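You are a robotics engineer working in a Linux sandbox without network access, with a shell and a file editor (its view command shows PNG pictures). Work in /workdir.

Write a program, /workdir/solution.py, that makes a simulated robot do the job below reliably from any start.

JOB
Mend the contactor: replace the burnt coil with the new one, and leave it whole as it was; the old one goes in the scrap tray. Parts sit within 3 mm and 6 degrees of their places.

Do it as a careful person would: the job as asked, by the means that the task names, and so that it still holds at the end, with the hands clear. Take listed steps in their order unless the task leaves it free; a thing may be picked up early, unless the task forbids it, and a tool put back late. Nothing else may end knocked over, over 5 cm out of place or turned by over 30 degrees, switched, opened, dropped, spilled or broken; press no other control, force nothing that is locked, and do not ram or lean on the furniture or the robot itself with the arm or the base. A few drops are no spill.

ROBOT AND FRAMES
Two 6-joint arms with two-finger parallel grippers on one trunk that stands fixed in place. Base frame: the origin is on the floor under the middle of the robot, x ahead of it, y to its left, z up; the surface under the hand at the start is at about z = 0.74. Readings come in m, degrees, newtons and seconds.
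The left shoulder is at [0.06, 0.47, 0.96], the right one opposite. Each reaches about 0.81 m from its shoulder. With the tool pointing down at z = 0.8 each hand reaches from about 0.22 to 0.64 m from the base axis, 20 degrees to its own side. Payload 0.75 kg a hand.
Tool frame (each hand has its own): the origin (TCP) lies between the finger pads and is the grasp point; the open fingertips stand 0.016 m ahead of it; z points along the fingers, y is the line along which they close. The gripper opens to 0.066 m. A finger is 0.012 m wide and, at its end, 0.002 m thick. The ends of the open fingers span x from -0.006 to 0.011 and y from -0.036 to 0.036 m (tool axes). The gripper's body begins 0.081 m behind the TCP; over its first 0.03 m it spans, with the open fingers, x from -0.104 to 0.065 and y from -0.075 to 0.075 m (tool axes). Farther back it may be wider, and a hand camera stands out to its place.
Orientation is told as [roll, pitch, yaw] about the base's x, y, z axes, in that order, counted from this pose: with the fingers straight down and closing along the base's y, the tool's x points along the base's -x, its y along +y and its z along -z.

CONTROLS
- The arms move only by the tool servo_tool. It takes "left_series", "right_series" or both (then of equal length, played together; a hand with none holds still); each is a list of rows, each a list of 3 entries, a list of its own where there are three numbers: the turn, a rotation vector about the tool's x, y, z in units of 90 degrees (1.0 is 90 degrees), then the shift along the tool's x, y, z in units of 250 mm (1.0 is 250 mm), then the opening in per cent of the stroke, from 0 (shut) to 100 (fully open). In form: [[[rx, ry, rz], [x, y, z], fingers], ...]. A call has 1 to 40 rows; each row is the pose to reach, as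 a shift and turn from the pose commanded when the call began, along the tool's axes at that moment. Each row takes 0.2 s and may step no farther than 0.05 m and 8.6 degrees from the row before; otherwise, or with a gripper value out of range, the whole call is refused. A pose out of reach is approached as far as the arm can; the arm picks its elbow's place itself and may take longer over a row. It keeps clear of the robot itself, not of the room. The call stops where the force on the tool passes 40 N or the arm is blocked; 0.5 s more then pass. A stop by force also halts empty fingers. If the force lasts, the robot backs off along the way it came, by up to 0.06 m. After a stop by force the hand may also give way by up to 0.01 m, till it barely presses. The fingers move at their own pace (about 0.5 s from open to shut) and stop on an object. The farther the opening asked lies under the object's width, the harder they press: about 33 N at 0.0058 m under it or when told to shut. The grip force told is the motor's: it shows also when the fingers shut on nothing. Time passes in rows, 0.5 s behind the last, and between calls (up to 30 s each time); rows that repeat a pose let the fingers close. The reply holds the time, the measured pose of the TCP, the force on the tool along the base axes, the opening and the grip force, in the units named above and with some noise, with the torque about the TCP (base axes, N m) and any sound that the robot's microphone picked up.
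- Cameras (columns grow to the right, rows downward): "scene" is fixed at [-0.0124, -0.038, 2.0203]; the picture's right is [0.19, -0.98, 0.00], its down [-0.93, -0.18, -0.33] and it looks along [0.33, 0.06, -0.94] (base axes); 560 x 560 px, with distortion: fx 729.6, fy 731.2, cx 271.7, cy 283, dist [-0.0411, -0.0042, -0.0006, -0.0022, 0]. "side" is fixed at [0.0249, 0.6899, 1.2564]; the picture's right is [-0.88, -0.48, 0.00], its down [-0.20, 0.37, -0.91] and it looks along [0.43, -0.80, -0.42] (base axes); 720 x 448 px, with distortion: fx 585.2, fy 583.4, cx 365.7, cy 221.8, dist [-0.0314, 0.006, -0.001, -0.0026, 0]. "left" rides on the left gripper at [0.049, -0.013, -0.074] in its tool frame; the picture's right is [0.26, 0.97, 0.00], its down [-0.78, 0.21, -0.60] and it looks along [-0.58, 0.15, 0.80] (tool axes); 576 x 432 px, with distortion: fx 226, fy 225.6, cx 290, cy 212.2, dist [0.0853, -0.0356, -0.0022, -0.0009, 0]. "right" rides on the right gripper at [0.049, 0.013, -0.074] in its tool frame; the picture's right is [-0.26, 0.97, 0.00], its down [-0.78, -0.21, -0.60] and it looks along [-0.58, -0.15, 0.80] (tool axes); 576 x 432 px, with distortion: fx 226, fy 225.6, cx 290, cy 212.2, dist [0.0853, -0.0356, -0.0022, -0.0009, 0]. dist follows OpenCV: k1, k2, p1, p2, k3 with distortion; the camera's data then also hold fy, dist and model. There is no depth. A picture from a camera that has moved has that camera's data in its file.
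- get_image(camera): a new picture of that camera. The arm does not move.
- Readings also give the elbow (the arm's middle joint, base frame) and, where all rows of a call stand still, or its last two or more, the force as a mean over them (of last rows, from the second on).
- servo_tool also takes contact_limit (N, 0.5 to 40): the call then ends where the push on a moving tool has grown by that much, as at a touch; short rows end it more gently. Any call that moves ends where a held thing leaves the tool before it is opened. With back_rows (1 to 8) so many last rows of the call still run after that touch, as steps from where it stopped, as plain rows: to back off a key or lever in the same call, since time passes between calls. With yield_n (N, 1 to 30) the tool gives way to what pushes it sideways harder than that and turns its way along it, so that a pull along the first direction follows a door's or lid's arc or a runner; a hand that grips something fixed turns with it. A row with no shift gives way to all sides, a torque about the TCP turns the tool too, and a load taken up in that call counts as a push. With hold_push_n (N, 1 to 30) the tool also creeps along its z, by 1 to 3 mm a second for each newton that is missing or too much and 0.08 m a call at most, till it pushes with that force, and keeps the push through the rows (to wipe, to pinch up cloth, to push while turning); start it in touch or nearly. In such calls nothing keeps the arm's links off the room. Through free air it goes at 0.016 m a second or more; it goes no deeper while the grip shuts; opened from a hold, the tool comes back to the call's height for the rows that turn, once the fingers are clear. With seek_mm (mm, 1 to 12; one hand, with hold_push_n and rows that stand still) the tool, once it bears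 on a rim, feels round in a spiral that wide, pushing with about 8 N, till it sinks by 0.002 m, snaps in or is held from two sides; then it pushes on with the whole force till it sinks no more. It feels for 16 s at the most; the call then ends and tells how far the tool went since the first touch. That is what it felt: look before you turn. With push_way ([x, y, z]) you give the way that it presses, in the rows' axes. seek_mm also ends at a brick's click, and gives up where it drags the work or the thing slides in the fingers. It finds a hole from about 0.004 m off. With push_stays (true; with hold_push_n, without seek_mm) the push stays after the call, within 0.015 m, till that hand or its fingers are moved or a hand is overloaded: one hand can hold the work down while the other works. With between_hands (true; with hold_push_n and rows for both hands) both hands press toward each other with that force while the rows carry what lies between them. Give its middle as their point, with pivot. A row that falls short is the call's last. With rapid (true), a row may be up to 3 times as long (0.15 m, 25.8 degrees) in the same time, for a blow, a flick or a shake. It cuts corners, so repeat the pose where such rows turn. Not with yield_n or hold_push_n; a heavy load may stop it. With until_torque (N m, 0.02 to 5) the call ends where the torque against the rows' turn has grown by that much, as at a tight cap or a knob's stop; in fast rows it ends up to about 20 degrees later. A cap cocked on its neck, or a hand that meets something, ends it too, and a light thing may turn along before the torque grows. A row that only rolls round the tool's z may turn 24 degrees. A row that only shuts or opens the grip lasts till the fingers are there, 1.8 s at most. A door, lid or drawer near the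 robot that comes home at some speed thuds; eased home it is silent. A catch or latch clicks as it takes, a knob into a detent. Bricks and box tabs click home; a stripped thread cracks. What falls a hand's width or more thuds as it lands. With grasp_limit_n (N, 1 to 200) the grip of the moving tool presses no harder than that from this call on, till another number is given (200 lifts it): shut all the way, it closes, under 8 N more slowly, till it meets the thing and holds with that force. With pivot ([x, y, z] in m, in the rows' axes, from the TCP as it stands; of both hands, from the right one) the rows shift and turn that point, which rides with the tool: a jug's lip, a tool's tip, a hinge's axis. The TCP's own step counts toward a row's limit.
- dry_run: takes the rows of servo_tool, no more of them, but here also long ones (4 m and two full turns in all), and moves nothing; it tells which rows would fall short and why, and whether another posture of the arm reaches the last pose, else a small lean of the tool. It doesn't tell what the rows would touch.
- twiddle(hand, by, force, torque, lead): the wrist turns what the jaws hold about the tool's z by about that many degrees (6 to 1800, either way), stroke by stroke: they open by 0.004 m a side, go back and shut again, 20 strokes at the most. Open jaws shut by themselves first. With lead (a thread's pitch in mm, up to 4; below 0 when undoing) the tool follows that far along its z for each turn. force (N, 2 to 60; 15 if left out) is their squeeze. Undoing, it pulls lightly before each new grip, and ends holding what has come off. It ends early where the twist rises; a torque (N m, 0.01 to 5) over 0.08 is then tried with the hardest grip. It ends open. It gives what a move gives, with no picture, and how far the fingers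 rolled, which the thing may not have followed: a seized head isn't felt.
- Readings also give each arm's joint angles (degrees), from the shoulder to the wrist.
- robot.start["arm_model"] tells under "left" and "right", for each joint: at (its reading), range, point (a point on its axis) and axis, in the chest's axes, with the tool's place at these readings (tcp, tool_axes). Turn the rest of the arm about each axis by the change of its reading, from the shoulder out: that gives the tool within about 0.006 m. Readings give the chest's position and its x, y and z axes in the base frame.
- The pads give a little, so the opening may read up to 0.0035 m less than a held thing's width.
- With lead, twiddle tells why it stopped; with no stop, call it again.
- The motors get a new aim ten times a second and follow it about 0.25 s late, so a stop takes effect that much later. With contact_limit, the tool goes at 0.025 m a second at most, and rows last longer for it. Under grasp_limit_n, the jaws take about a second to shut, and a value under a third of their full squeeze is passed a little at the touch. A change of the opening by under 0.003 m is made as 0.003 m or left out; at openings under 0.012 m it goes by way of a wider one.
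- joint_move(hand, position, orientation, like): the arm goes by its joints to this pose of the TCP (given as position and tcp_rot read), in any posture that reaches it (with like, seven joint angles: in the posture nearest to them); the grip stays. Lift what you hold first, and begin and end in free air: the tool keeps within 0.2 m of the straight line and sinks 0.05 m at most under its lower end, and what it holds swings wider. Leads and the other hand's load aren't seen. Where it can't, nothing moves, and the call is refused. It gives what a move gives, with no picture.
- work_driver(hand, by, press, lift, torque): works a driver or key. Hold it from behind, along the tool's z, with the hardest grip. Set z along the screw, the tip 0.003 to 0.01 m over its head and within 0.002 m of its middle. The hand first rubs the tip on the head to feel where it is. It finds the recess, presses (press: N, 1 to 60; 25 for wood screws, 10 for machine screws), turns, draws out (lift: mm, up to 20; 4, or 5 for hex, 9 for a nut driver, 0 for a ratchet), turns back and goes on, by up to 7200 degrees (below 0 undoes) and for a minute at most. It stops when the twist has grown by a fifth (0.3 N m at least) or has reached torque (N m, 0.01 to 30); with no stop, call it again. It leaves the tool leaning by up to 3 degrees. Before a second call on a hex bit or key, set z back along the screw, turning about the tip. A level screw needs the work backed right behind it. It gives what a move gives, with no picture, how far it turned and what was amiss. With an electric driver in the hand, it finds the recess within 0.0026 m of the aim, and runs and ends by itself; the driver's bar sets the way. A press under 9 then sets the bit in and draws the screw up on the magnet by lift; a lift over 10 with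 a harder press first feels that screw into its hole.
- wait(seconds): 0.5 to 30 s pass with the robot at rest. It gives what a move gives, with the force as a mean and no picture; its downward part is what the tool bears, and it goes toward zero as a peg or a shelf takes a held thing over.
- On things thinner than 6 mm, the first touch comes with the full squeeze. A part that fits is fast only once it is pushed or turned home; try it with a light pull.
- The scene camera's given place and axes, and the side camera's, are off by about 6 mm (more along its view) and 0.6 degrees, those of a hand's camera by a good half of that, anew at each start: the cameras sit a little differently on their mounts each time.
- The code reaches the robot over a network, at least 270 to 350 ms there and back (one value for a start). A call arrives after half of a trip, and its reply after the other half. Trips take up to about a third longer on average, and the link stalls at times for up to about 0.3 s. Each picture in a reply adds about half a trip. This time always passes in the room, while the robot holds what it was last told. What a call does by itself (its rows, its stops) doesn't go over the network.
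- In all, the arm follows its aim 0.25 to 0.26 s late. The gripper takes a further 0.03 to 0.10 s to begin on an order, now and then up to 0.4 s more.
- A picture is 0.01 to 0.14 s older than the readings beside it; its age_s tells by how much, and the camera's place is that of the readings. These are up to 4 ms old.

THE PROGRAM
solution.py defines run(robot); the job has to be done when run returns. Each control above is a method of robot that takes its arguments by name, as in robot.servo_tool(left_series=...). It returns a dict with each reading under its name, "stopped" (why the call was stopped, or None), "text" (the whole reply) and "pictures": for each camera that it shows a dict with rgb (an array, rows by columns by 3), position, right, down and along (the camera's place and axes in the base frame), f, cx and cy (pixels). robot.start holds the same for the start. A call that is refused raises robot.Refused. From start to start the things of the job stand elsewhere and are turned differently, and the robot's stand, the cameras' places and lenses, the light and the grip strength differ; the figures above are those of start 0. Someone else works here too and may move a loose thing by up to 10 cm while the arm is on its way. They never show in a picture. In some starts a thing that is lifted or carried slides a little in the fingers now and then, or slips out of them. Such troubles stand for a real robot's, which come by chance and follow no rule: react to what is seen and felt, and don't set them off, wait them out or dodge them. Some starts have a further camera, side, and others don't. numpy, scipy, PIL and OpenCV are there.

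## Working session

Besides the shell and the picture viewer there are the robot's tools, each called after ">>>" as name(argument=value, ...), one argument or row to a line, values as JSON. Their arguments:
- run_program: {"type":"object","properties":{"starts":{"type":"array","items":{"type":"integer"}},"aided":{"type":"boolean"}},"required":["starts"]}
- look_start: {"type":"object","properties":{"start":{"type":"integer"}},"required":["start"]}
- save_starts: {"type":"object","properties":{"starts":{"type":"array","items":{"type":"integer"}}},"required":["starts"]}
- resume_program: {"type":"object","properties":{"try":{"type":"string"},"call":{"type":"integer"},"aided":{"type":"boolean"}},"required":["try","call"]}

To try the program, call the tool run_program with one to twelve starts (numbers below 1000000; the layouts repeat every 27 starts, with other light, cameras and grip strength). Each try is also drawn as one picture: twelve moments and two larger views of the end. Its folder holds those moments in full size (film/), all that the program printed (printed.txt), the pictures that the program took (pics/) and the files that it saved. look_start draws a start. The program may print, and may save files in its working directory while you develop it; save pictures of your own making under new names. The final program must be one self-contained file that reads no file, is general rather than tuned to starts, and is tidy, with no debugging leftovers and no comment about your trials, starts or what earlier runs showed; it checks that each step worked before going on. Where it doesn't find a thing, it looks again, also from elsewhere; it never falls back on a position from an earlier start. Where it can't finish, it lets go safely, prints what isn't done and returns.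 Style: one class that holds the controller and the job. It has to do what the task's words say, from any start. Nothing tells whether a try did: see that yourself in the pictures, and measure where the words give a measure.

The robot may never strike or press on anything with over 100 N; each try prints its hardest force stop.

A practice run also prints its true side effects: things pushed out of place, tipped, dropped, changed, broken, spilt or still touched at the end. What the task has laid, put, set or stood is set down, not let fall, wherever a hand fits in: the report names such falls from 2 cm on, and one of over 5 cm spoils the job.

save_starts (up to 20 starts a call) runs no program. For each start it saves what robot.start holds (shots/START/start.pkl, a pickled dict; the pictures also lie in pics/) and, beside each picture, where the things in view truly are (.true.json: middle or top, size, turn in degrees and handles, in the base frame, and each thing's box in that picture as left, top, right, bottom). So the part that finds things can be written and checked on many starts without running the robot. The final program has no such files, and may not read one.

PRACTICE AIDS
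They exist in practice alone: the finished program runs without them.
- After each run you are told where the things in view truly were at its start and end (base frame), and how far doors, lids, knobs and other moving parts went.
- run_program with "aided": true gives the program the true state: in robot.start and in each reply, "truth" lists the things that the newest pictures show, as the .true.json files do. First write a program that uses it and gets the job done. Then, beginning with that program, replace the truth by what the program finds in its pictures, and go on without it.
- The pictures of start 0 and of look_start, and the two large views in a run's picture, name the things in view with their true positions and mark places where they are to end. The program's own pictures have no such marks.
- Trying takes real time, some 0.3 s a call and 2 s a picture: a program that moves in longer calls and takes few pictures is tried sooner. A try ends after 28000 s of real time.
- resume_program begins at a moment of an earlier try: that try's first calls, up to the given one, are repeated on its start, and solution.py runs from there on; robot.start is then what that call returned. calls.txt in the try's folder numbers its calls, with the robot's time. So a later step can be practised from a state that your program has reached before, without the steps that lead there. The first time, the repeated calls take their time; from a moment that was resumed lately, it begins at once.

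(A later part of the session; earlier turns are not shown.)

```bash
cd /workdir && cat src/b_vision.py
```

```text
# ---------------------------------------------------------------- seeing

def disc(radius):
    return cv2.getStructuringElement(cv2.MORPH_ELLIPSE, (2 * radius + 1,) * 2)


def view_of(picture, camera=None):
    """A picture made ready for fitting; camera is its pose, if known better than it is given."""
    if camera is None:
        axes = np.column_stack([picture[key] for key in ("right", "down", "along")])
        camera = pose(Rotation.from_matrix(axes).as_rotvec(), picture["position"])
    rgb = np.asarray(picture["rgb"], np.float32)[..., :3]
    soft = cv2.GaussianBlur(rgb, (0, 0), 1.0) + 4
    greenness = np.log(soft[..., 1] ** 2 / (soft[..., 0] * soft[..., 2]))
    green = (greenness > 0.3) & (soft[..., 1] > np.maximum(soft[..., 0], 70))
    if green.mean() > 0.02:
        rgb = rgb * (np.array(COLOURS["mat"]) / np.median(rgb[green], 0)).astype(np.float32)
    tone = np.sqrt(rgb + 8)
    view = SimpleNamespace(camera=camera, tone=tone, free=np.ones(rgb.shape[:2], np.uint8),
                           focal=np.array([picture["f"], picture.get("fy", picture["f"])]),
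                           centre=np.array([picture["cx"], picture["cy"]]),
                           dist=np.array(picture.get("dist", np.zeros(5)), float))
    for key, blur in (("sharp", 0.7), ("blunt", 1.3)):
        smooth = cv2.GaussianBlur(tone, (0, 0), blur)
        slopes = [cv2.Sobel(smooth, -1, i, 1 - i, scale=1 / 8) for i in (1, 0)]
        steep = norm(np.dstack(slopes)) + 1e-6
        broad = cv2.morphologyEx(steep, cv2.MORPH_OPEN, disc(round(3 * blur + 0.5)))  # soft shadows
        setattr(view, key, [slope * (1 - broad / steep)[..., None] for slope in slopes])
    return view


def project(view, points):
    """The pixels at which the view shows these points."""
    local = (points - view.camera[:3, 3]) @ view.camera[:3, :3]
    x, y = np.moveaxis(local[..., :2] / np.maximum(local[..., 2:], MM), -1, 0)
    k1, k2, p1, p2, k3 = view.dist
    r = np.minimum(x * x + y * y, 3.0)
    scale = 1 + r * (k1 + r * (k2 + r * k3))
    bent = np.stack([x * scale + 2 * p1 * x * y + p2 * (r + 2 * x * x),
                     y * scale + 2 * p2 * x * y + p1 * (r + 2 * y * y)], -1)
    return np.clip(bent * view.focal + view.centre, -5000, 5000)


def ground_point(view, pixel, height):
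    """The point at this height that the view shows at the pixel."""
    lens = np.array([[view.focal[0], 0, view.centre[0]], [0, view.focal[1], view.centre[1]], UP])
    flat = cv2.undistortPoints(np.array([[pixel]], float), lens, view.dist).ravel()
    ray = view.camera[:3, :3] @ np.append(flat, 1)
    return view.camera[:3, 3] + ray * (height - view.camera[2, 3]) / ray[2]


def sample(image, pixels):
    """The picture's values at a 2-D array of pixel positions; zero outside it."""
    return cv2.remap(image, pixels.astype(np.float32), None, cv2.INTER_LINEAR)


def in_sight(view, pixels):
    inside = ((pixels > 3) & (pixels < np.array(view.free.shape[::-1]) - 4)).all(-1)
    column, row = np.moveaxis((pixels * inside[..., None]).round().astype(int), -1, 0)
    return inside & (view.free[row, column] > 0)


def fill_hull(image, pixels, value):
    hull = cv2.convexHull(pixels.round().astype(np.int32))
    cv2.fillConvexPoly(image, hull, value)


def trace(eye, rays, things):
    """How far along each ray (1 is its length) the first thing lies, and that thing's tone."""
    depth, tone = np.full(len(rays), np.inf), np.tile(TONES["mat"], (len(rays), 1))
    for name, at in things.items():
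        shape = BODIES[name]
        to_middle = middle_of(name, at) - eye
        near = np.flatnonzero(norm(np.cross(rays, to_middle)) < 1.05 * norm(shape.half) * norm(rays))
        start, ways = (eye - at[:3, 3]) @ at[:3, :3], (rays[near] @ at[:3, :3])[:, None] + 1e-12
        a, b = (shape.low - start) / ways, (shape.high - start) / ways
        enter, leave = np.minimum(a, b).max(2), np.maximum(a, b).min(2)
        enter[(enter > leave) | (enter < 0)] = np.inf
        first = enter.min(1) < depth[near]
        depth[near[first]] = enter.min(1)[first]
        tone[near[first]] = shape.tones[enter.argmin(1)[first]]
    return depth, tone


def edges_at(view, points, ways, before, after):
    """Edge points in the picture, with the changes of tone that may show across each."""
    pixels = project(view, points)
    along = project(view, points + ways * MM) - pixels
    normals = along[:, ::-1] * [-1, 1] / (norm(along)[:, None] + 1e-9)
    crease = norm(after - before) < 1.5
    step = np.where(crease[:, None], 1, after - before)
    hue = step - step.mean(1, keepdims=True)  # holds under any shade or glare
    shiny = crease | (before == TONES["iron"]).all(1) | (after == TONES["iron"]).all(1)
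    steps = np.stack([step, np.where(norm(hue)[:, None] > 0.8, hue, step)]
                     + [np.where(shiny[:, None], grey, step) for grey in (-1, 1)], 2)
    return SimpleNamespace(points=points, pixels=pixels, normals=normals, crease=crease, ways=ways,
                           steps=(steps / np.linalg.norm(steps, axis=1, keepdims=True)).astype(np.float32),
                           weights=np.minimum(norm(along), 2) * np.where(crease, 0.35, 1))


def outline(view, moving, fixed):
    """The edges of the moving things that the view should show."""
    things, eye = {**fixed, **moving}, view.camera[:3, 3]
    points = np.vstack([apply(at, BODIES[name].points) for name, at in moving.items()])
    ways = np.vstack([BODIES[name].ways @ at[:3, :3].T for name, at in moving.items()])
    seen = np.flatnonzero(in_sight(view, project(view, points)))
    rays = points[seen] - eye
    clear = (1 - trace(eye, rays, things)[0]) * norm(rays) < 0.5 * MM
    seen, rays = seen[clear], rays[clear]
    across = np.cross(rays, ways[seen])
    across *= (norm(rays) / (norm(across) + 1e-9) / view.focal[0])[:, None]
    beside = rays + np.multiply.outer([-1.6, -0.3, 0.3, 1.6], across)
    tones = trace(eye, beside.reshape(-1, 3), things)[1].reshape(4, -1, 3)
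    plain = (norm(tones[3] - tones[0]) < 1.5) == (norm(tones[2] - tones[1]) < 1.5)
    return edges_at(view, points[seen[plain]], ways[seen[plain]], tones[0, plain], tones[3, plain])


def response(slopes, edges, pixels, pick=slice(None)):
    """How strongly the picture shows each edge (rows) at each of several pixels (columns)."""
    across = sum(sample(slope, pixels) * edges.normals[pick, None, i, None].astype(np.float32)
                 for i, slope in enumerate(slopes))
    return (across @ edges.steps[pick]).max(2)


def spread(at, turns, shifts):
    """Twists that tell how unsure a pose is, by the errors about and along its axes."""
    spins = at[:3, :3].T * np.array(turns)[:, None] * DEG
    slides = at[:3, :3].T * np.array(shifts)[:, None] * MM
    return np.block([[spins, np.cross(at[:3, 3], spins)], [np.zeros((3, 3)), slides]])


def twisted(twist, point):
    """The correction of a pose that a small twist stands for, exact at the point."""
    return shift(np.cross(twist[..., :3], point) + twist[..., 3:]) @ about(point, twist[..., :3])


def flow(view, points, twists):
    """Pixel motion of the points (n x 2 x k) for one unit of each twist."""
    speeds = np.cross(twists[:, None, :3], points) + twists[:, None, 3:]
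    return np.moveaxis(project(view, points + 0.01 * speeds) - project(view, points), 0, -1) * 100


def scan(view, edges, twists, tries):
    """Rough matches of the edges within their spread, as (evidence, amount of each twist)."""
    total = np.cumsum(edges.weights)
    pick = np.searchsorted(total, np.linspace(0, total[-1], 162)[1:-1])
    points = edges.points[pick]
    motion = flow(view, points, twists)
    drift = motion.mean(0)
    to_shift = np.linalg.pinv(drift)
    reach = np.clip(2.5 * norm(drift), 3, 50)
    axes = [np.arange(-np.ceil(r / 2), np.ceil(r / 2) + 1) * 2 for r in reach]
    shifts = np.stack(np.meshgrid(*axes), -1).reshape(-1, 2)
    slid = np.swapaxes(motion @ to_shift @ shifts.T, 1, 2)
    draws = np.random.default_rng(0).normal(size=(tries, len(twists)))
    draws[0] = 0
    matches = []
    for amounts in draws - draws @ drift.T @ to_shift.T:
        pixels = project(view, apply(twisted(amounts @ twists, points.mean(0)), points))
        shown = np.clip(response(view.blunt, edges, pixels[:, None] + slid, pick) / 0.5, 0, 1).mean(0)
        moves = amounts + shifts @ to_shift.T
        evidence = shown - 0.25 - 0.005 * (moves ** 2).sum(1)
        matches.append((evidence.max() * total[-1], moves[evidence.argmax()]))
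    return matches


def refine(view, edges_for, twists, amounts, point):
    """Pull the edges onto the picture's; edges_for gives them for a correction of the pose."""
    for radius in (5, 3, 2, 1.5):
        edges = edges_for(twisted(amounts @ twists, point))
        if len(edges.points) < 12:
            return None
        offsets = np.arange(-radius - 0.5, radius + 0.6, 0.25)
        shown = response(view.sharp, edges,
                         edges.pixels[:, None] + offsets[:, None] * edges.normals[:, None])
        shown, offsets, before, after = shown[:, 1:-1], offsets[1:-1], shown[:, :-2], shown[:, 2:]
        peaks = (shown >= before) & (shown > after)
        appeal = peaks * np.sqrt(np.clip(shown, 0, 1)) * np.exp(-(offsets / radius) ** 2)
        best = np.arange(len(shown)), appeal.argmax(1)
        gaps = offsets[best[1]]
        strength = np.clip((shown[best] - 0.08) / 0.3, 0, 1) * (appeal[best] > 0)
        motion = np.einsum("ni,nik->nk", edges.normals, flow(view, edges.points, twists))
        change = np.zeros(len(twists))
        for _ in range(8):
            trust = edges.weights * strength / (1 + ((gaps - motion @ change) * 4 / radius) ** 2)
            change = np.linalg.solve((motion.T * trust) @ motion + 3 * np.eye(len(twists)),
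                                     (motion.T * trust) @ gaps - 3 * amounts)
        amounts = amounts + change
    matched = strength * np.clip(2.5 - 2 * np.abs(gaps - motion @ change), 0, 1)
    score = np.average(matched, weights=edges.weights)
    return SimpleNamespace(correction=twisted(amounts @ twists, point), score=score,
                           size=edges.weights.sum(), surprise=norm(amounts),
                           evidence=(score - 0.4) * edges.weights.sum() - amounts @ amounts)


def best_match(view, models, twists, tries):
    """The best fit among several models, each a function that gives edges for a correction."""
    rough = []
    for index, edges_for in enumerate(models):
        edges = edges_for(np.eye(4))
        if len(edges.points) >= 12:
            rough += [(evidence, index, amounts, edges.points.mean(0))
                      for evidence, amounts in scan(view, edges, twists, tries)]
    fits = []
    for _, index, amounts, point in sorted(rough, key=lambda match: -match[0])[:3 + len(rough) // 12]:
        found = refine(view, models[index], twists, amounts, point)
        if found:
            found.index = index
            fits.append(found)
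    return max(fits, key=lambda found: found.evidence, default=None)


def fit(view, guesses, fixed, twists, tries):
    """Fit things to the view. Each guess holds the poses of things that move as one."""
    def moved(guess, correction):
        return {name: correction @ at for name, at in guess.items()}

    models = [lambda correction, guess=guess: outline(view, moved(guess, correction), fixed)
              for guess in guesses]
    found = best_match(view, models, twists, tries)
    if found:
        found.poses = moved(guesses[found.index], found.correction)
    return found


def best_of(fits, handicaps, least):
    """The fit that scores highest after its handicap; None if its own score is under the least."""
    merits = [found.score - handicap if found else 0 for found, handicap in zip(fits, handicaps)]
    found = fits[np.argmax(merits)]
    return found if found and found.score > least else None


def likeliest(view, guesses, others):
    """The best of some guesses that differ only in small marks; the first has a head start."""
    twists = spread(next(iter(guesses[0].values())), [0.5] * 3, [0.7] * 3)
    fits = [fit(view, [guess], others, twists, 1) for guess in guesses]
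    evidence = np.array([found.evidence if found else 0.0 for found in fits])
    evidence[0] += 8
    return guesses[evidence.argmax()]


def colour_map(view):
    """The name of the nearest known colour at each pixel, whatever its shading."""
    tone = cv2.GaussianBlur(view.tone, (0, 0), 0.7)
    misses = []
    for known in TONES.values():
        shade = tone @ known / (known @ known)
        misses.append(norm(tone - shade[..., None] * known) + 4 * np.maximum(np.abs(shade - 1) - 0.1, 0))
    return np.array(list(TONES))[np.argmin(misses, 0)]


def silhouette(view, things, margin):
    """The pixels that the things cover, and those within the margin of them."""
    mask = np.zeros(view.free.shape, np.uint8)
    for name, at in things.items():
        for box in corners(BODIES[name].low, BODIES[name].high):
            fill_hull(mask, project(view, apply(at, box)), 1)
    return cv2.dilate(mask, np.ones((2 * margin + 1,) * 2, np.uint8)) > 0


def wears_its_colours(view, colours, name, things):
    """Whether the view shows enough of a thing's colours where it was fitted."""
    shown = colours[silhouette(view, things, 0) & (view.free > 0)]
    return np.isin(shown, BODIES[name].colours).sum() > 0.25 * len(shown)


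def sightings(view, colours, name, others, count):
    """Places on the table where the view shows the thing's colours in the midst of bare table."""
    shape = BODIES[name]
    like = np.isin(colours, shape.colours) & ~silhouette(view, others, 1) & (view.free > 0)
    distance = norm(ground_point(view, view.centre, TABLE) - view.camera[:3, 3])
    size = np.sqrt(shape.half[0] * shape.half[1]) * view.focal[0] / distance
    inner, outer = (cv2.GaussianBlur(like.astype(np.float32), (0, 0), k * size) for k in (0.6, 1.6))
    bare = np.isin(colours, ("mat", "shade")) + 0.3 * (colours == "beige")
    around = cv2.GaussianBlur(bare.astype(np.float32), (0, 0), 1.6 * size)
    appeal = (inner - outer) * around
    places = []
    for _ in range(count):
        _, top, _, pixel = cv2.minMaxLoc(appeal)
        if top < 0.01:
            break
        places.append(ground_point(view, pixel, TABLE + 1.5 * shape.half[2]) * [1, 1, 0] + TABLE * UP)
        cv2.circle(appeal, pixel, int(1.5 * size), 0, -1)
    return places
```

```bash
cd /workdir && cat src/c_hand.py; sed -n 1,330p src/d_job.py
```

```text
# ---------------------------------------------------------------- the hand (tool axes) and the arm

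STROKE = 66 * MM
FINGERTIP = np.array([2.5, 0, 18]) * MM
# Lines of the outline of the finger at +y, as its camera sees it, counted from its gripping face.
FINGER_LINES = np.array([[(14.7, 18.6, -19.4), (6.9, 3.0, 18.3)], [(7.3, 0.2, 18.3), (-2.3, 0.1, 18.3)],
                         [(-2.3, 0.1, 18.3), (-25.4, 6.4, -49.4)]]) * MM
FINGER_BLADE = np.array([(7.3, 0, 18.3), (7, 3, 18.3), (-2.3, 0, 18.3), (-28, 7, -58), (21, 31, -50),
                         (18, 5, -40), (-26, 8, -72), (16, 8, -68), (16, 35, -62)]) * MM
FINGER_KNUCKLE = np.array([(x, y, z) for x, z in ((14, -24), (24, -41), (28.5, -49), (27, -56), (10, -60))
                           for y in (4, 36)]) * MM
JOINT_SIGNS = dict(left=(-1, 1, 1, -1, 1, -1), right=(1, 1, 1, 1, 1, 1))
JOINT_ZEROS = (0, -78.69, -11.31, 0, 0, 0)


def both_fingers(points, opening):
    points = points + [0, opening / 2, 0]
    return points * [1, -1, 1], points


def finger_edges(view, opening, correction):
    """The fingers' outline as their camera should see it, dark against the mat."""
    counts = (24, 8, 36)
    line = np.vstack([np.linspace(a, b, n + 2)[1:-1] for (a, b), n in zip(FINGER_LINES, counts)])
    ways = np.repeat(FINGER_LINES[:, 1] - FINGER_LINES[:, 0], counts, 0)
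    ways = np.vstack([ways * [-1, 1, -1], ways]) / np.tile(norm(ways), 2)[:, None]
    points = apply(correction, np.vstack(both_fingers(line, opening)))
    tones = [np.tile(TONES[side], (len(ways), 1)) for side in ("dark", "mat")]
    return edges_at(view, points, ways @ correction[:3, :3].T, *tones)


def hand_points(opening, flare=0.4):
    """Points on the fingers, the gripper's body and the camera, to be kept off other things."""
    finger = [(x, y, 18 - back) for back in (0, 6, 12, 20, 30, 42, 56, 72)
              for x in (-4 - 0.34 * back, 2.5, 9 + 0.2 * back + 8 * (back > 50))
              for y in (0, 3 + flare * back)]
    palm = [(x, y, -81) for x in (-104, -70, -35, 0, 35, 65) for y in (-75, -38, 0, 38, 75)]
    palm += [(x, y, -111) for x in (-104, 65) for y in (-75, 75)]
    camera = [(x, y, z) for x, z in ((42, -62), (66, -72)) for y in (-28, 0, 28)]
    points = np.vstack([*both_fingers(np.array(finger), 0), palm, camera]) * MM
    travel = np.outer(np.repeat([-0.5, 0.5, 0], [len(finger), len(finger), len(palm + camera)]), [0, 1, 0])
    return points + np.multiply.outer(opening, travel)


def joints_for(arm, tool):
    """Azimuth, shoulder pitch, elbow bend, forearm roll, wrist pitch and tool roll for a pose."""
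    upper, fore, hand = arm.lengths
    wrist = tool[..., :3, 3] - hand * tool[..., :3, 2] - arm.shoulder
    azimuth = np.arctan2(wrist[..., 1], wrist[..., 0])
    bend = np.arccos(np.clip((norm(wrist) ** 2 - upper ** 2 - fore ** 2) / (2 * upper * fore), -1, 1))
    pitch = (-np.arctan2(wrist[..., 2], norm(wrist[..., :2]))
             - np.arctan2(fore * np.sin(bend), upper + fore * np.cos(bend)))
    rest = turn("y", -pitch - bend) @ turn("z", -azimuth) @ tool @ turn("y", -np.pi / 2)
    return np.stack([azimuth, pitch, bend, np.arctan2(rest[..., 1, 0], -rest[..., 2, 0]),
                     np.arccos(np.clip(rest[..., 0, 0], -1, 1)),
                     np.arctan2(rest[..., 0, 1], rest[..., 0, 2])], -1)


def tool_for(arm, joints):
    """The tool's pose, as the motors tell it, at these joint angles."""
    upper, fore, hand = (shift([length, 0, 0]) for length in arm.lengths)
    q = np.moveaxis(joints, -1, 0)
    return (shift(arm.shoulder) @ turn("z", q[0]) @ turn("y", q[1]) @ upper @ turn("y", q[2]) @ fore
            @ turn("x", q[3]) @ turn("y", q[4]) @ hand @ turn("x", q[5]) @ turn("y", np.pi / 2))


def rates(arm, joints, point=(0, 0, 0)):
    """How the tool turns, and how a point of it moves (rows), with each joint (columns)."""
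    tools = tool_for(arm, joints + 1e-4 * np.eye(7, 6, -1)) @ shift(point)
    return np.hstack([rotvec_of(tools[1:] @ inverse(tools[0])), (tools[1:] - tools[0])[:, :3, 3]]).T / 1e-4


def joints_read(arm, reading):
    """The joint angles of a reading, made finer by the tool's position."""
    told = (np.delete(reading[arm.side + "_joint angles"], 2) * JOINT_SIGNS[arm.side] + JOINT_ZEROS) * DEG
    gap = reading[arm.side + "_position"] - tool_for(arm, told)[:3, 3]
    return told + np.linalg.pinv(rates(arm, told)[3:]) @ gap


def line_between(start, end, stride):
    """Poses in a straight line after start, up to end."""
    twist, way = rotvec_of(end @ inverse(start)), end[:3, 3] - start[:3, 3]
    count = int(max(norm(way) / stride, norm(twist) / (4 * DEG))) + 1
    part = np.arange(1, count + 1)[:, None] / count
    return shift(part * way) @ about(start[:3, 3], part * twist) @ start


# ---------------------------------------------------------------- the table, as a map of heights

CELL = 2 * MM
MAP_ORIGIN, MAP_SHAPE = np.array([0.0, -0.7]), (700, 500)
MAP_POINTS = np.dstack([*np.meshgrid(*(MAP_ORIGIN[i] + CELL * np.arange(MAP_SHAPE[1 - i]) for i in (0, 1))),
                        np.full(MAP_SHAPE, TABLE)])


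def look_up(grid, points):
    cells = ((points[..., :2] - MAP_ORIGIN) / CELL).round().astype(int)
    return grid[np.clip(cells[..., 1], 0, MAP_SHAPE[0] - 1), np.clip(cells[..., 0], 0, MAP_SHAPE[1] - 1)]


def widened(grid, margin):
    return cv2.dilate(grid, disc(round(margin / CELL)))


def distance_from(mask):
    return cv2.distanceTransform((~mask).astype(np.uint8), cv2.DIST_L2, 5) * CELL


def hidden_heights(bare, eye, nearest):
    """How high things may stand where the eye sees no bare table.

    A wide thing may rise steeply behind its front edge, but not where the table shows past it.
    """
    ahead = MAP_POINTS[..., 0]
    front = np.maximum.accumulate(bare * np.maximum(ahead, nearest), 1)
    depth = cv2.dilate(cv2.erode((ahead - front) * (front > 0), np.ones((31, 1))), np.ones((71, 1)))
    rise = np.minimum(1.5 * depth, 0.3)
    rays = MAP_POINTS + 0.85 * rise[..., None] * UP - eye
    rise[look_up(bare, eye + rays * (TABLE - eye[2]) / rays[..., 2:])] = 0
    return np.maximum(rise, np.minimum(2 * distance_from(bare), 15 * MM))


def heights_of(name, at):
    """A map of the table with only this thing on it."""
    grid = np.full(MAP_SHAPE, TABLE, np.float32)
    for box in sorted(apply(at, corners(BODIES[name].low, BODIES[name].high)), key=lambda b: b[:, 2].max()):
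        fill_hull(grid, (box[:, :2] - MAP_ORIGIN) / CELL, float(box[:, 2].max()))
    return grid


def clearance(ground, tools, points):
    """How high above the ground the lowest of the points stays, for each pose of the tool."""
    placed = apply(tools, points)
    return (placed[..., 2] - look_up(ground, placed)).min(-1)


def rests_of(name):
    """Poses at the origin on each face (rows; upright first, then on either end) at many yaws."""
    tips = pose(np.array([(0, 0, 0), (1, 0, 0), (-1, 0, 0), (0, 1, 0), (0, -1, 0), (2, 0, 0)]) * np.pi / 2)
    tips = tips @ shift(-BODIES[name].middle)
    tips = raised(tips, -apply(tips, hull_of(name))[..., 2].min(1))
    return turn("z", np.arange(0, 360, 15) * DEG) @ tips[:, None]


def perches_of(name, seat, ground, dice):
    """Random poses in which a part may lie round its seat, each tilted till it sits lowest."""
    shape, perches = BODIES[name], [seat]
    tilts = pose(np.mgrid[-40:41:8, -40:41:8, :1].reshape(3, -1).T * DEG)
    for x, y, yaw, roll in dice.normal(size=(400, 4)) * (20 * MM, 25 * MM, 25 * DEG, 0.45):
        lying = turn("z", yaw) @ turn("y", round(roll) * np.pi / 2) @ shift(-shape.middle)
        poses = seat @ shift([x, y, 0]) @ tilts @ lying
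        gaps = clearance(ground, poses, shape.points[::3])
        perches.append(raised(poses[gaps.argmax()], -gaps.max()))
    return perches


def grasps_of(name, to_insert):
    """Tool poses in a part's frame: closing along any axis that fits, from all round that axis."""
    shape, grasps = BODIES[name], []
    for closing in (turn("z", np.pi / 2), np.eye(4), turn("x", np.pi / 2)):
        if 2 * shape.half @ np.abs(closing[:3, 1]) < STROKE - 8 * MM:
            tools = closing @ np.concatenate([turn("x", side) @ turn("y", np.arange(0, 360, 5) * DEG)
                                              for side in (0, np.pi)])
            pinch = shape.middle if abs(closing[2, 1]) > 0.5 else shape.pinch * UP
            if name == "cover" and to_insert:  # held near one end, so that the camera sees past it
                tools = tools[tools[:, 2, 0] < 0.05]
                pinch = pinch + np.outer(np.sign(tools[:, 1, 0]), [0, 22 * MM, 0])
            grasps.append(shift(pinch) @ tools @ shift(-FINGERTIP))
    return np.concatenate(grasps)


def width_in(name, grasp):
    """How far apart the fingers stand when they hold a part in this grasp."""
    return 2 * np.abs(grasp[..., :3, 1]).round() @ BODIES[name].half


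def squared(name, grip):
    """A part's pose in the hand once the shut fingers have turned it flat and centred it."""
    grip = about(FINGERTIP, np.cross(grip[:3, :3] @ grip[1, :3].round(), [0, 1, 0])) @ grip
    return shift([0, -middle_of(name, grip)[1], 0]) @ grip


def nearest_like(name, at, other):
    """Of the poses in which a thing looks the same as in this one, that nearest to the other."""
    count = BODIES[name].symmetry
    likes = at @ turn("z", np.arange(count) * 2 * np.pi / count)
    return likes[angle_between(other, likes).argmin()]


def misfit(name, at, goal):
    """Distance and angle between two poses of a part, like turns left aside."""
    distance = norm(middle_of(name, at) - middle_of(name, goal))
    return distance, angle_between(at, nearest_like(name, goal, at))


# ---------------------------------------------------------------- the job

STEPS = (("cover", "aside"), ("carrier", "aside"), ("armature", "aside"), ("burnt coil", "tray"),
         ("new coil", "seat"), ("armature", "seat"), ("carrier", "seat"), ("cover", "seat"))
FAIR_FIT, GOOD_FIT, SURE_FIT, FINE_FIT = 0.35, 0.45, 0.55, 0.75  # shares of a thing's edges seen
LEAST_SIZE = 130  # pixels of edge without which a thing sought from close by is not believed
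SLACK = 11 * MM  # by which the fingers open wider than a part where there is little room
TOUCH = 13  # an upward force, in newtons, that the joints' friction does not explain
TRUNK_REACH, TRUNK_HEIGHT = 0.195, 0.11  # the hands keep off the robot by so much, ahead and above
SWEEP = [np.array([x, y, TABLE]) for y in (0.1, 0.25, -0.05, 0.4, -0.2) for x in (0.33, 0.48)]
# A part at the end of the reach may be taken with the hand canted toward either finger.
CANTS = about(FINGERTIP, np.outer([0, -16, 16], [DEG, 0, 0])) @ shift(np.outer([0, -3, -3], MM * UP))
# A motor leads its joint by the friction, and by a sag that grows with the lever of the hand's
# weight (first row turning down, second row up). A joint at rest sticks, then slips by a least step.
FRICTION = np.array([0.13, 0.35, 0.39, 0.16, 0.22, 0.17]) * DEG
SAG = np.array([[0, 4.0, 0.8, 2.2, 3.6, 0], [0, 0.95, 0.8, 2.2, 3.6, 0]]) * DEG
SLIP = np.array([0.14, 0.2, 0.45, 0.2, 0.28, 0.25]) * DEG
JOINT_SETS = np.array(list(np.ndindex((2,) * 6)))[1:]
# Errors of the tool that count alike: about x, y, z and along x, y, z.
LEEWAY = np.array([0.9 * DEG, 0.9 * DEG, 0.6 * DEG, 0.5 * MM, 0.5 * MM, 1.8 * MM])


class Mender:
    """Drives both arms through the job. A step that goes wrong raises an error and is redone."""

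    def __init__(self, robot):
        self.robot, self.reading = robot, robot.start
        self.arms = [self.new_arm(side) for side in ("left", "right")]
        self.things = {}  # the poses of the things that are not in a hand
        self.lost = {}  # where things were that went astray and have not been picked up since
        self.latched, self.mishaps = True, 0  # mishaps counts those not yet cleared up
        self.mat = np.ones(MAP_SHAPE, bool)
        self.backdrop = np.full(MAP_SHAPE, TABLE + 0.1, np.float32)

    def new_arm(self, side):
        """An arm's measures and state.

        aim holds the motors' angles and trim what has been learnt about their leads. skew and
        offset correct the tool's pose as read; fixes keeps those seen in other postures. mount is
        the camera's pose, and grip that of the held part, in the tool's axes.
        """
        start = self.robot.start
        model = start["arm_model"][side]
        chain = np.array([model["point"][1], model["point"][3], model["point"][5], model["tcp"]])
        arm = SimpleNamespace(
            side=side, lengths=norm(np.diff(chain, axis=0)),
            shoulder=start["chest position"] + chain[0] @ np.array(start["chest axes"]),
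            trim=np.zeros((2, 6)), parked=False, skew=np.eye(4), offset=np.zeros(3), fixed_at=None,
            fixes=[], mount=None, mount_score=-1.0, opening=STROKE, holds=None, grip=None)
        arm.angles = joints_read(arm, start)
        arm.aim = self.resting_aim(arm)
        return arm

    # ------------------------------------------------------------ moving

    def width(self, arm):
        return self.reading[arm.side + "_grip_width"]

    def push(self, arm):
        """The upward force on the tool."""
        return self.reading[arm.side + "_wrist_force"][2]

    def tool(self, arm, angles=None):
        """The tool's true pose: that of the joints, corrected by what the camera last saw."""
        read = tool_for(arm, arm.angles if angles is None else angles)
        true = arm.skew @ read
        true[..., :3, 3] = read[..., :3, 3] + arm.offset
        return true

    def held(self, arm):
        """The pose of the held part."""
        return self.tool(arm) @ arm.grip

    def joints(self, arm, tools):
        """The joint angles at which the tool truly has these poses."""
        read = inverse(arm.skew) @ tools
        read[..., :3, 3] = tools[..., :3, 3] - arm.offset
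        return joints_for(arm, read)

    def swung(self, arm, tool, rise):
        """The pose to which the shoulder alone brings the tool when it lifts it by that much."""
        angles = self.joints(arm, tool)
        return self.tool(arm, angles + np.eye(6)[1] * rise / rates(arm, angles)[5, 1])

    def leads(self, arm, angles):
        """By how much each motor has to lead its joint to turn it down (first row) or up."""
        return np.outer([-1, 1], FRICTION) + SAG * rates(arm, angles)[5] + arm.trim

    def resting_aim(self, arm):
        return arm.angles + self.leads(arm, arm.angles).mean(0)

    def reckon_aim(self, arm):
        """After a mishap, take the motors' aim to be one at which free joints would rest as they do."""
        arm.aim = arm.angles + np.clip(arm.aim - arm.angles, *self.leads(arm, arm.angles))

    def command(self, arm, aims):
        """Send the motors through these joint angles, in rows that servo_tool accepts."""
        path = [arm.aim]
        for aim in aims:
            a, b = tool_for(arm, np.array([path[-1], aim]))
            rows = int(max(norm(b[:3, 3] - a[:3, 3]) / 0.04, angle_between(a, b) / (7 * DEG))) + 1
            path += list(np.linspace(path[-1], aim, rows + 1)[1:])
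        for first in range(1, len(path), 40):
            aims = np.array(path[first:first + 40])
            rows = [[(rotvec_of(step) / (np.pi / 2)).tolist(), (step[:3, 3] / 0.25).tolist(),
                     float(100 * arm.opening / STROKE)]
                    for step in inverse(tool_for(arm, arm.aim)) @ tool_for(arm, aims)]
            self.reading = self.robot.servo_tool(**{arm.side + "_series": rows})
            arm.angles, arm.aim, arm.parked = joints_read(arm, self.reading), aims[-1], False
            self.check_move(arm)

    def check_move(self, arm):
        """Listen for the cover's latch, and raise an error if the move stopped or lost its load."""
        self.latched |= "snap" in self.reading.get("heard", "")
        trouble = self.reading["stopped"]
        if trouble:
            arm.trim[:] = 0
            arm.aim = self.resting_aim(arm)
        elif "out of reach" in self.reading["text"]:
            trouble = "a pose is out of reach"
            self.reckon_aim(arm)
        if arm.holds and self.width(arm) < width_in(arm.holds, inverse(arm.grip)) - 8 * MM:
            name, arm.holds = arm.holds, None
            self.things[name] = self.held(arm)
            self.lose(name, "left the fingers")
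        if trouble:
            raise RuntimeError(trouble)

    def follow(self, arm, path, free=True):
        """Move through joint angles with each motor leading, and learn from where the joints stop."""
        there, since, way, aims = arm.angles, arm.angles, np.zeros(6), [arm.aim]
        for angles in path:
            turning = np.sign(angles - there) * (np.abs(angles - there) > SLIP / 3)
            since = np.where(turning * (turning != way), there, since)
            way, there = np.where(turning, turning, way), np.where(turning, angles, there)
            down, up = self.leads(arm, angles)
            aims.append(np.where(turning, angles + np.where(turning > 0, up, down), aims[-1]))
        self.command(arm, aims[1:])
        asked, short = np.abs(there - since), there - arm.angles
        telling = (asked > 0.9 * SLIP) & (free | (short * way < 0.4 * asked))
        sides = np.array([way < 0, way > 0]) | (asked > 5 * DEG)
        arm.trim += 0.45 * np.clip(short, -DEG, DEG) * telling * sides
        drift = arm.trim.mean(0) - np.clip(arm.trim.mean(0), -0.6 * DEG, 0.6 * DEG)
        arm.aim, arm.trim = arm.aim - drift, np.clip(arm.trim - drift, -1.2 * DEG, 1.2 * DEG)

    def glide(self, arm, goal, stride=10 * MM, free=True):
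        """Move the tool in a straight line; free tells that nothing should be in its way."""
        self.follow(arm, self.joints(arm, line_between(self.tool(arm), goal, stride)), free)

    def errors(self, arm, goal):
        """What each joint does at the fingertips or the held part, and what is wanted, in leeways."""
        point = arm.grip[:3, 3] if arm.holds else FINGERTIP
        effects = rates(arm, arm.angles, point) / LEEWAY[:, None]
        return effects, effects @ (self.joints(arm, goal) - arm.angles)

    def nudge(self, arm, goal, free=True):
        """Make a short move with only those joints that are worth unsticking."""
        effects, wanted = self.errors(arm, goal)
        steps = np.linalg.pinv(effects * JOINT_SETS[:, None]) @ wanted
        steps = JOINT_SETS * np.sign(steps) * np.maximum(np.abs(steps), SLIP)
        reversing = steps * (arm.aim - self.resting_aim(arm)) < 0
        scatter = JOINT_SETS * SLIP * norm(effects.T) * np.where(reversing, 0.7, 0.5)
        best = np.argmin(np.hypot(norm(steps @ effects.T - wanted), norm(scatter)))
        self.follow(arm, [arm.angles + steps[best]], free)

    def settle(self, arm, goal, leeways, tries=5):
        """Bring the tool within so many leeways of the goal; True if something bears it up."""
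        if np.abs(self.errors(arm, goal)[1]).max() > 8:
            self.glide(arm, goal)
        for _ in range(tries):
            if self.push(arm) < TOUCH and np.abs(self.errors(arm, goal)[1]).max() > leeways:
                self.nudge(arm, goal)
        return self.push(arm) > TOUCH

    def descend(self, arm, goal, stride):
        """Go straight down to the goal in short steps; True if something bears the tool up."""
        height = self.tool(arm)[2, 3] - goal[2, 3]
        for level in np.linspace(height, 0, int(max(height, 0) / stride) + 2)[1:]:
            self.nudge(arm, raised(goal, level), free=False)
            before, height = height, self.tool(arm)[2, 3] - goal[2, 3]
            push, stalled = self.push(arm), before - height < 0.4 * stride
            if push > TOUCH or stalled and height - level > (4 if push > 10.5 else 6) * MM:
                return True
        return False

    def relax(self, arm):
        """Stop pressing: aim each joint where it stands."""
        self.command(arm, [self.resting_aim(arm)])

    def set_fingers(self, arm, opening):
        arm.opening = min(opening, STROKE)
        self.command(arm, [arm.aim] * 2)

    def ground(self, margin, without=None):
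        """Heights of everything on the table, each thing widened by the margin."""
        heights = [heights_of(name, at) for name, at in self.things.items() if name != without]
        return widened(np.max(heights + [self.backdrop], 0), margin)

    def recall_fix(self, arm, goal):
        """Correct the tool's pose as the camera did in the posture most like the goal's."""
        if arm.fixes:
            there, fixes = self.joints(arm, goal), arm.fixes + [(arm.fixed_at, arm.skew, arm.offset)]
            arm.fixed_at, arm.skew, arm.offset = min(fixes, key=lambda fix: np.abs(fix[0] - there).sum())

    def travel(self, arm, goal):
        """Go to the goal, or as low over it as is safe, rising no more than the ground demands."""
        self.recall_fix(arm, goal)
        start, points = self.tool(arm), hand_points(self.width(arm))
        margin = 18 * MM if arm.fixed_at is not None else 35 * MM
        if arm.holds:
            points, margin = np.vstack([points, apply(arm.grip, BODIES[arm.holds].points[::3])]), 14 * MM
        first, last = self.joints(arm, np.array([start, goal]))
        count = int(max(norm((goal - start)[:3, 3]) / 0.025, np.abs(last - first).max() / (6 * DEG)))
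        part = np.linspace(0, 1, count + 2)[:, None]
        tools = self.tool(arm, first + part * (last - first))
        lift = margin - clearance(self.ground(14 * MM), tools, points)
        apart = 0.025 * np.maximum(np.abs(part - part.T) * (count + 1) - 1.5, 0)
        dip = min(count, 6) * 2.5 * MM  # in fast moves the joints trail unevenly
        heights = (tools[:, 2, 3] + lift + dip - 0.7 * apart).max(1)  # ramps lead up to each obstacle
        heights = np.minimum(np.maximum.accumulate(heights), np.maximum.accumulate(heights[::-1])[::-1])
        tools = raised(tools, np.maximum(heights - tools[:, 2, 3], 0))
        self.follow(arm, self.joints(arm, np.concatenate([
            line_between(start, tools[0], 12 * MM), tools[1:],
            line_between(tools[-1], raised(goal, max(lift[-1], 0)), 15 * MM)])))

    def park(self, arm):
        if not arm.parked:
            self.travel(arm, shift([*arm.shoulder[:2] + [0.27, 0], TABLE + 0.24]) @ turn("y", np.pi))
            arm.parked = True

    def make_way(self, arm):
        """Park the other arm."""
        self.park(self.arms[arm is self.arms[0]])

    # ------------------------------------------------------------ looking

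    def picture(self, camera):
        return self.robot.get_image(camera=camera)["pictures"][camera]

    def calibrate(self, arm, picture):
        """Find where the camera sits on the hand from the outline of the open fingers."""
        view = view_of(picture)
        view.camera = inverse(tool_for(arm, arm.angles)) @ view.camera
        found = best_match(view, [lambda change: finger_edges(view, self.width(arm), change)],
                           spread(view.camera, (0.3, 0.3, 0.3), (2, 2, 4.5)), 24)
        if found and found.score > arm.mount_score:
            arm.mount, arm.mount_score = inverse(found.correction) @ view.camera, found.score

    def hand_view(self, arm):
        """A new view from the hand's camera, with the fingers masked out."""
        picture = self.picture(arm.side)
        if arm.mount_score < 0.95 and self.width(arm) > 60 * MM:
            self.calibrate(arm, picture)
        tool = self.tool(arm)
        view = view_of(picture, tool @ arm.mount)
        for shape in (FINGER_BLADE, FINGER_KNUCKLE):
            for finger in both_fingers(shape, self.width(arm)):
                fill_hull(view.free, project(view, apply(tool, finger)), 0)
        view.free = cv2.erode(view.free, np.ones((7, 7), np.uint8))
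        return view

    def scene_view(self):
        self.withdraw()
        return view_of(self.picture("scene"))

    def doubt(self, arm):
        """How unsure the tool's pose is; that grows with the way gone since the camera fixed it."""
        tilt, place = 3.0, 11.0
        if arm.fixed_at is not None:
            gone = np.abs(arm.angles - arm.fixed_at).sum() / DEG
            tilt, place = min(0.5 + 0.025 * gone, 2.5), min(1.2 + 0.07 * gone, 7.0)
        return spread(shift(self.tool(arm)[:3, 3]), [tilt] * 3, [place, place, min(place, 6)])

    def others(self, *names):
        """The poses of all things but these, with what the hands hold."""
        held = {arm.holds: self.held(arm) for arm in self.arms if arm.holds}
        return {name: at for name, at in {**self.things, **held}.items() if name not in names}

    def lose(self, name, reason):
        """Give up a thing's pose, so that it will be looked for again."""
        self.lost[name] = self.things.pop(name)
        raise RuntimeError(f"the {name} {reason}")

    def refix(self, arm, view, correction):
        """Correct the tool's pose, and with it the view's."""
        true, read = correction @ self.tool(arm), tool_for(arm, arm.angles)
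        arm.skew, arm.offset = pose(rotvec_of(true @ inverse(read))), true[:3, 3] - read[:3, 3]
        arm.fixed_at, view.camera = arm.angles, correction @ view.camera
        if not arm.holds:
            arm.fixes.append((arm.angles, arm.skew, arm.offset))

    def see_base(self, arm, view, without=None):
        """Fix the tool's pose by the contactor, which stands still."""
        whole = {name: at for name, at in self.things.items()
                 if name == "base" or name != without and self.is_seated(name)}
        for scale, tries in ((1, 24), (2, 60)):
            found = fit(view, [whole], self.others(*whole), self.doubt(arm) * scale, tries)
            if found and found.score > GOOD_FIT:
                self.refix(arm, view, inverse(found.correction))
                return
        raise RuntimeError("the contactor is not where it was expected")

    def see_label(self, view):
        """Check by its label and the old coil's terminals which way round the contactor stands."""
        whole = self.others("tray", "new coil")
        ways = [{name: at @ turn("z", angle) for name, at in whole.items()} for angle in (0, np.pi)]
        self.things.update(likeliest(view, ways, self.others(*whole)))

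    def see_terminals(self, view, name):
        """Check by its terminals which way round and up a coil is."""
        if "coil" in name:
            ways = [{name: at} for at in self.things[name] @ COIL_LIKES]
            self.things.update(likeliest(view, ways, self.others(name)))

    def see_loose(self, arm, view, name):
        """Look for a thing that lies on the table near its known place, and level the tool by it."""
        at, doubt = self.things[name], self.doubt(arm)
        if name == "armature":  # too slim to tell the tool's tilt or height
            doubt = doubt * np.array([0.05, 0.05, 1, 1.3, 1.3, 0.5])[:, None]
        twists = np.vstack([doubt, spread(shift(middle_of(name, at)), (0.1, 0.1, 4), (4, 4, 0.1))])
        guesses = at @ COIL_LIKES[:2 if "coil" in name else 1]
        found = fit(view, [{name: guess} for guess in guesses], self.others(name), twists, 30)
        if not found or found.score < GOOD_FIT:
            self.lose(name, "is not where it was expected")
        seen, up = found.poses[name], UP @ guesses[found.index][:3, :3]
        levelling = about(self.tool(arm)[:3, 3], np.cross(seen[:3, :3] @ up, UP))
        gap = middle_of(name, at) - middle_of(name, levelling @ seen)
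        correction = shift(gap if arm.fixed_at is None and norm(gap) < 35 * MM else gap * UP) @ levelling
        self.refix(arm, view, correction)
        self.things[name] = correction @ seen
```

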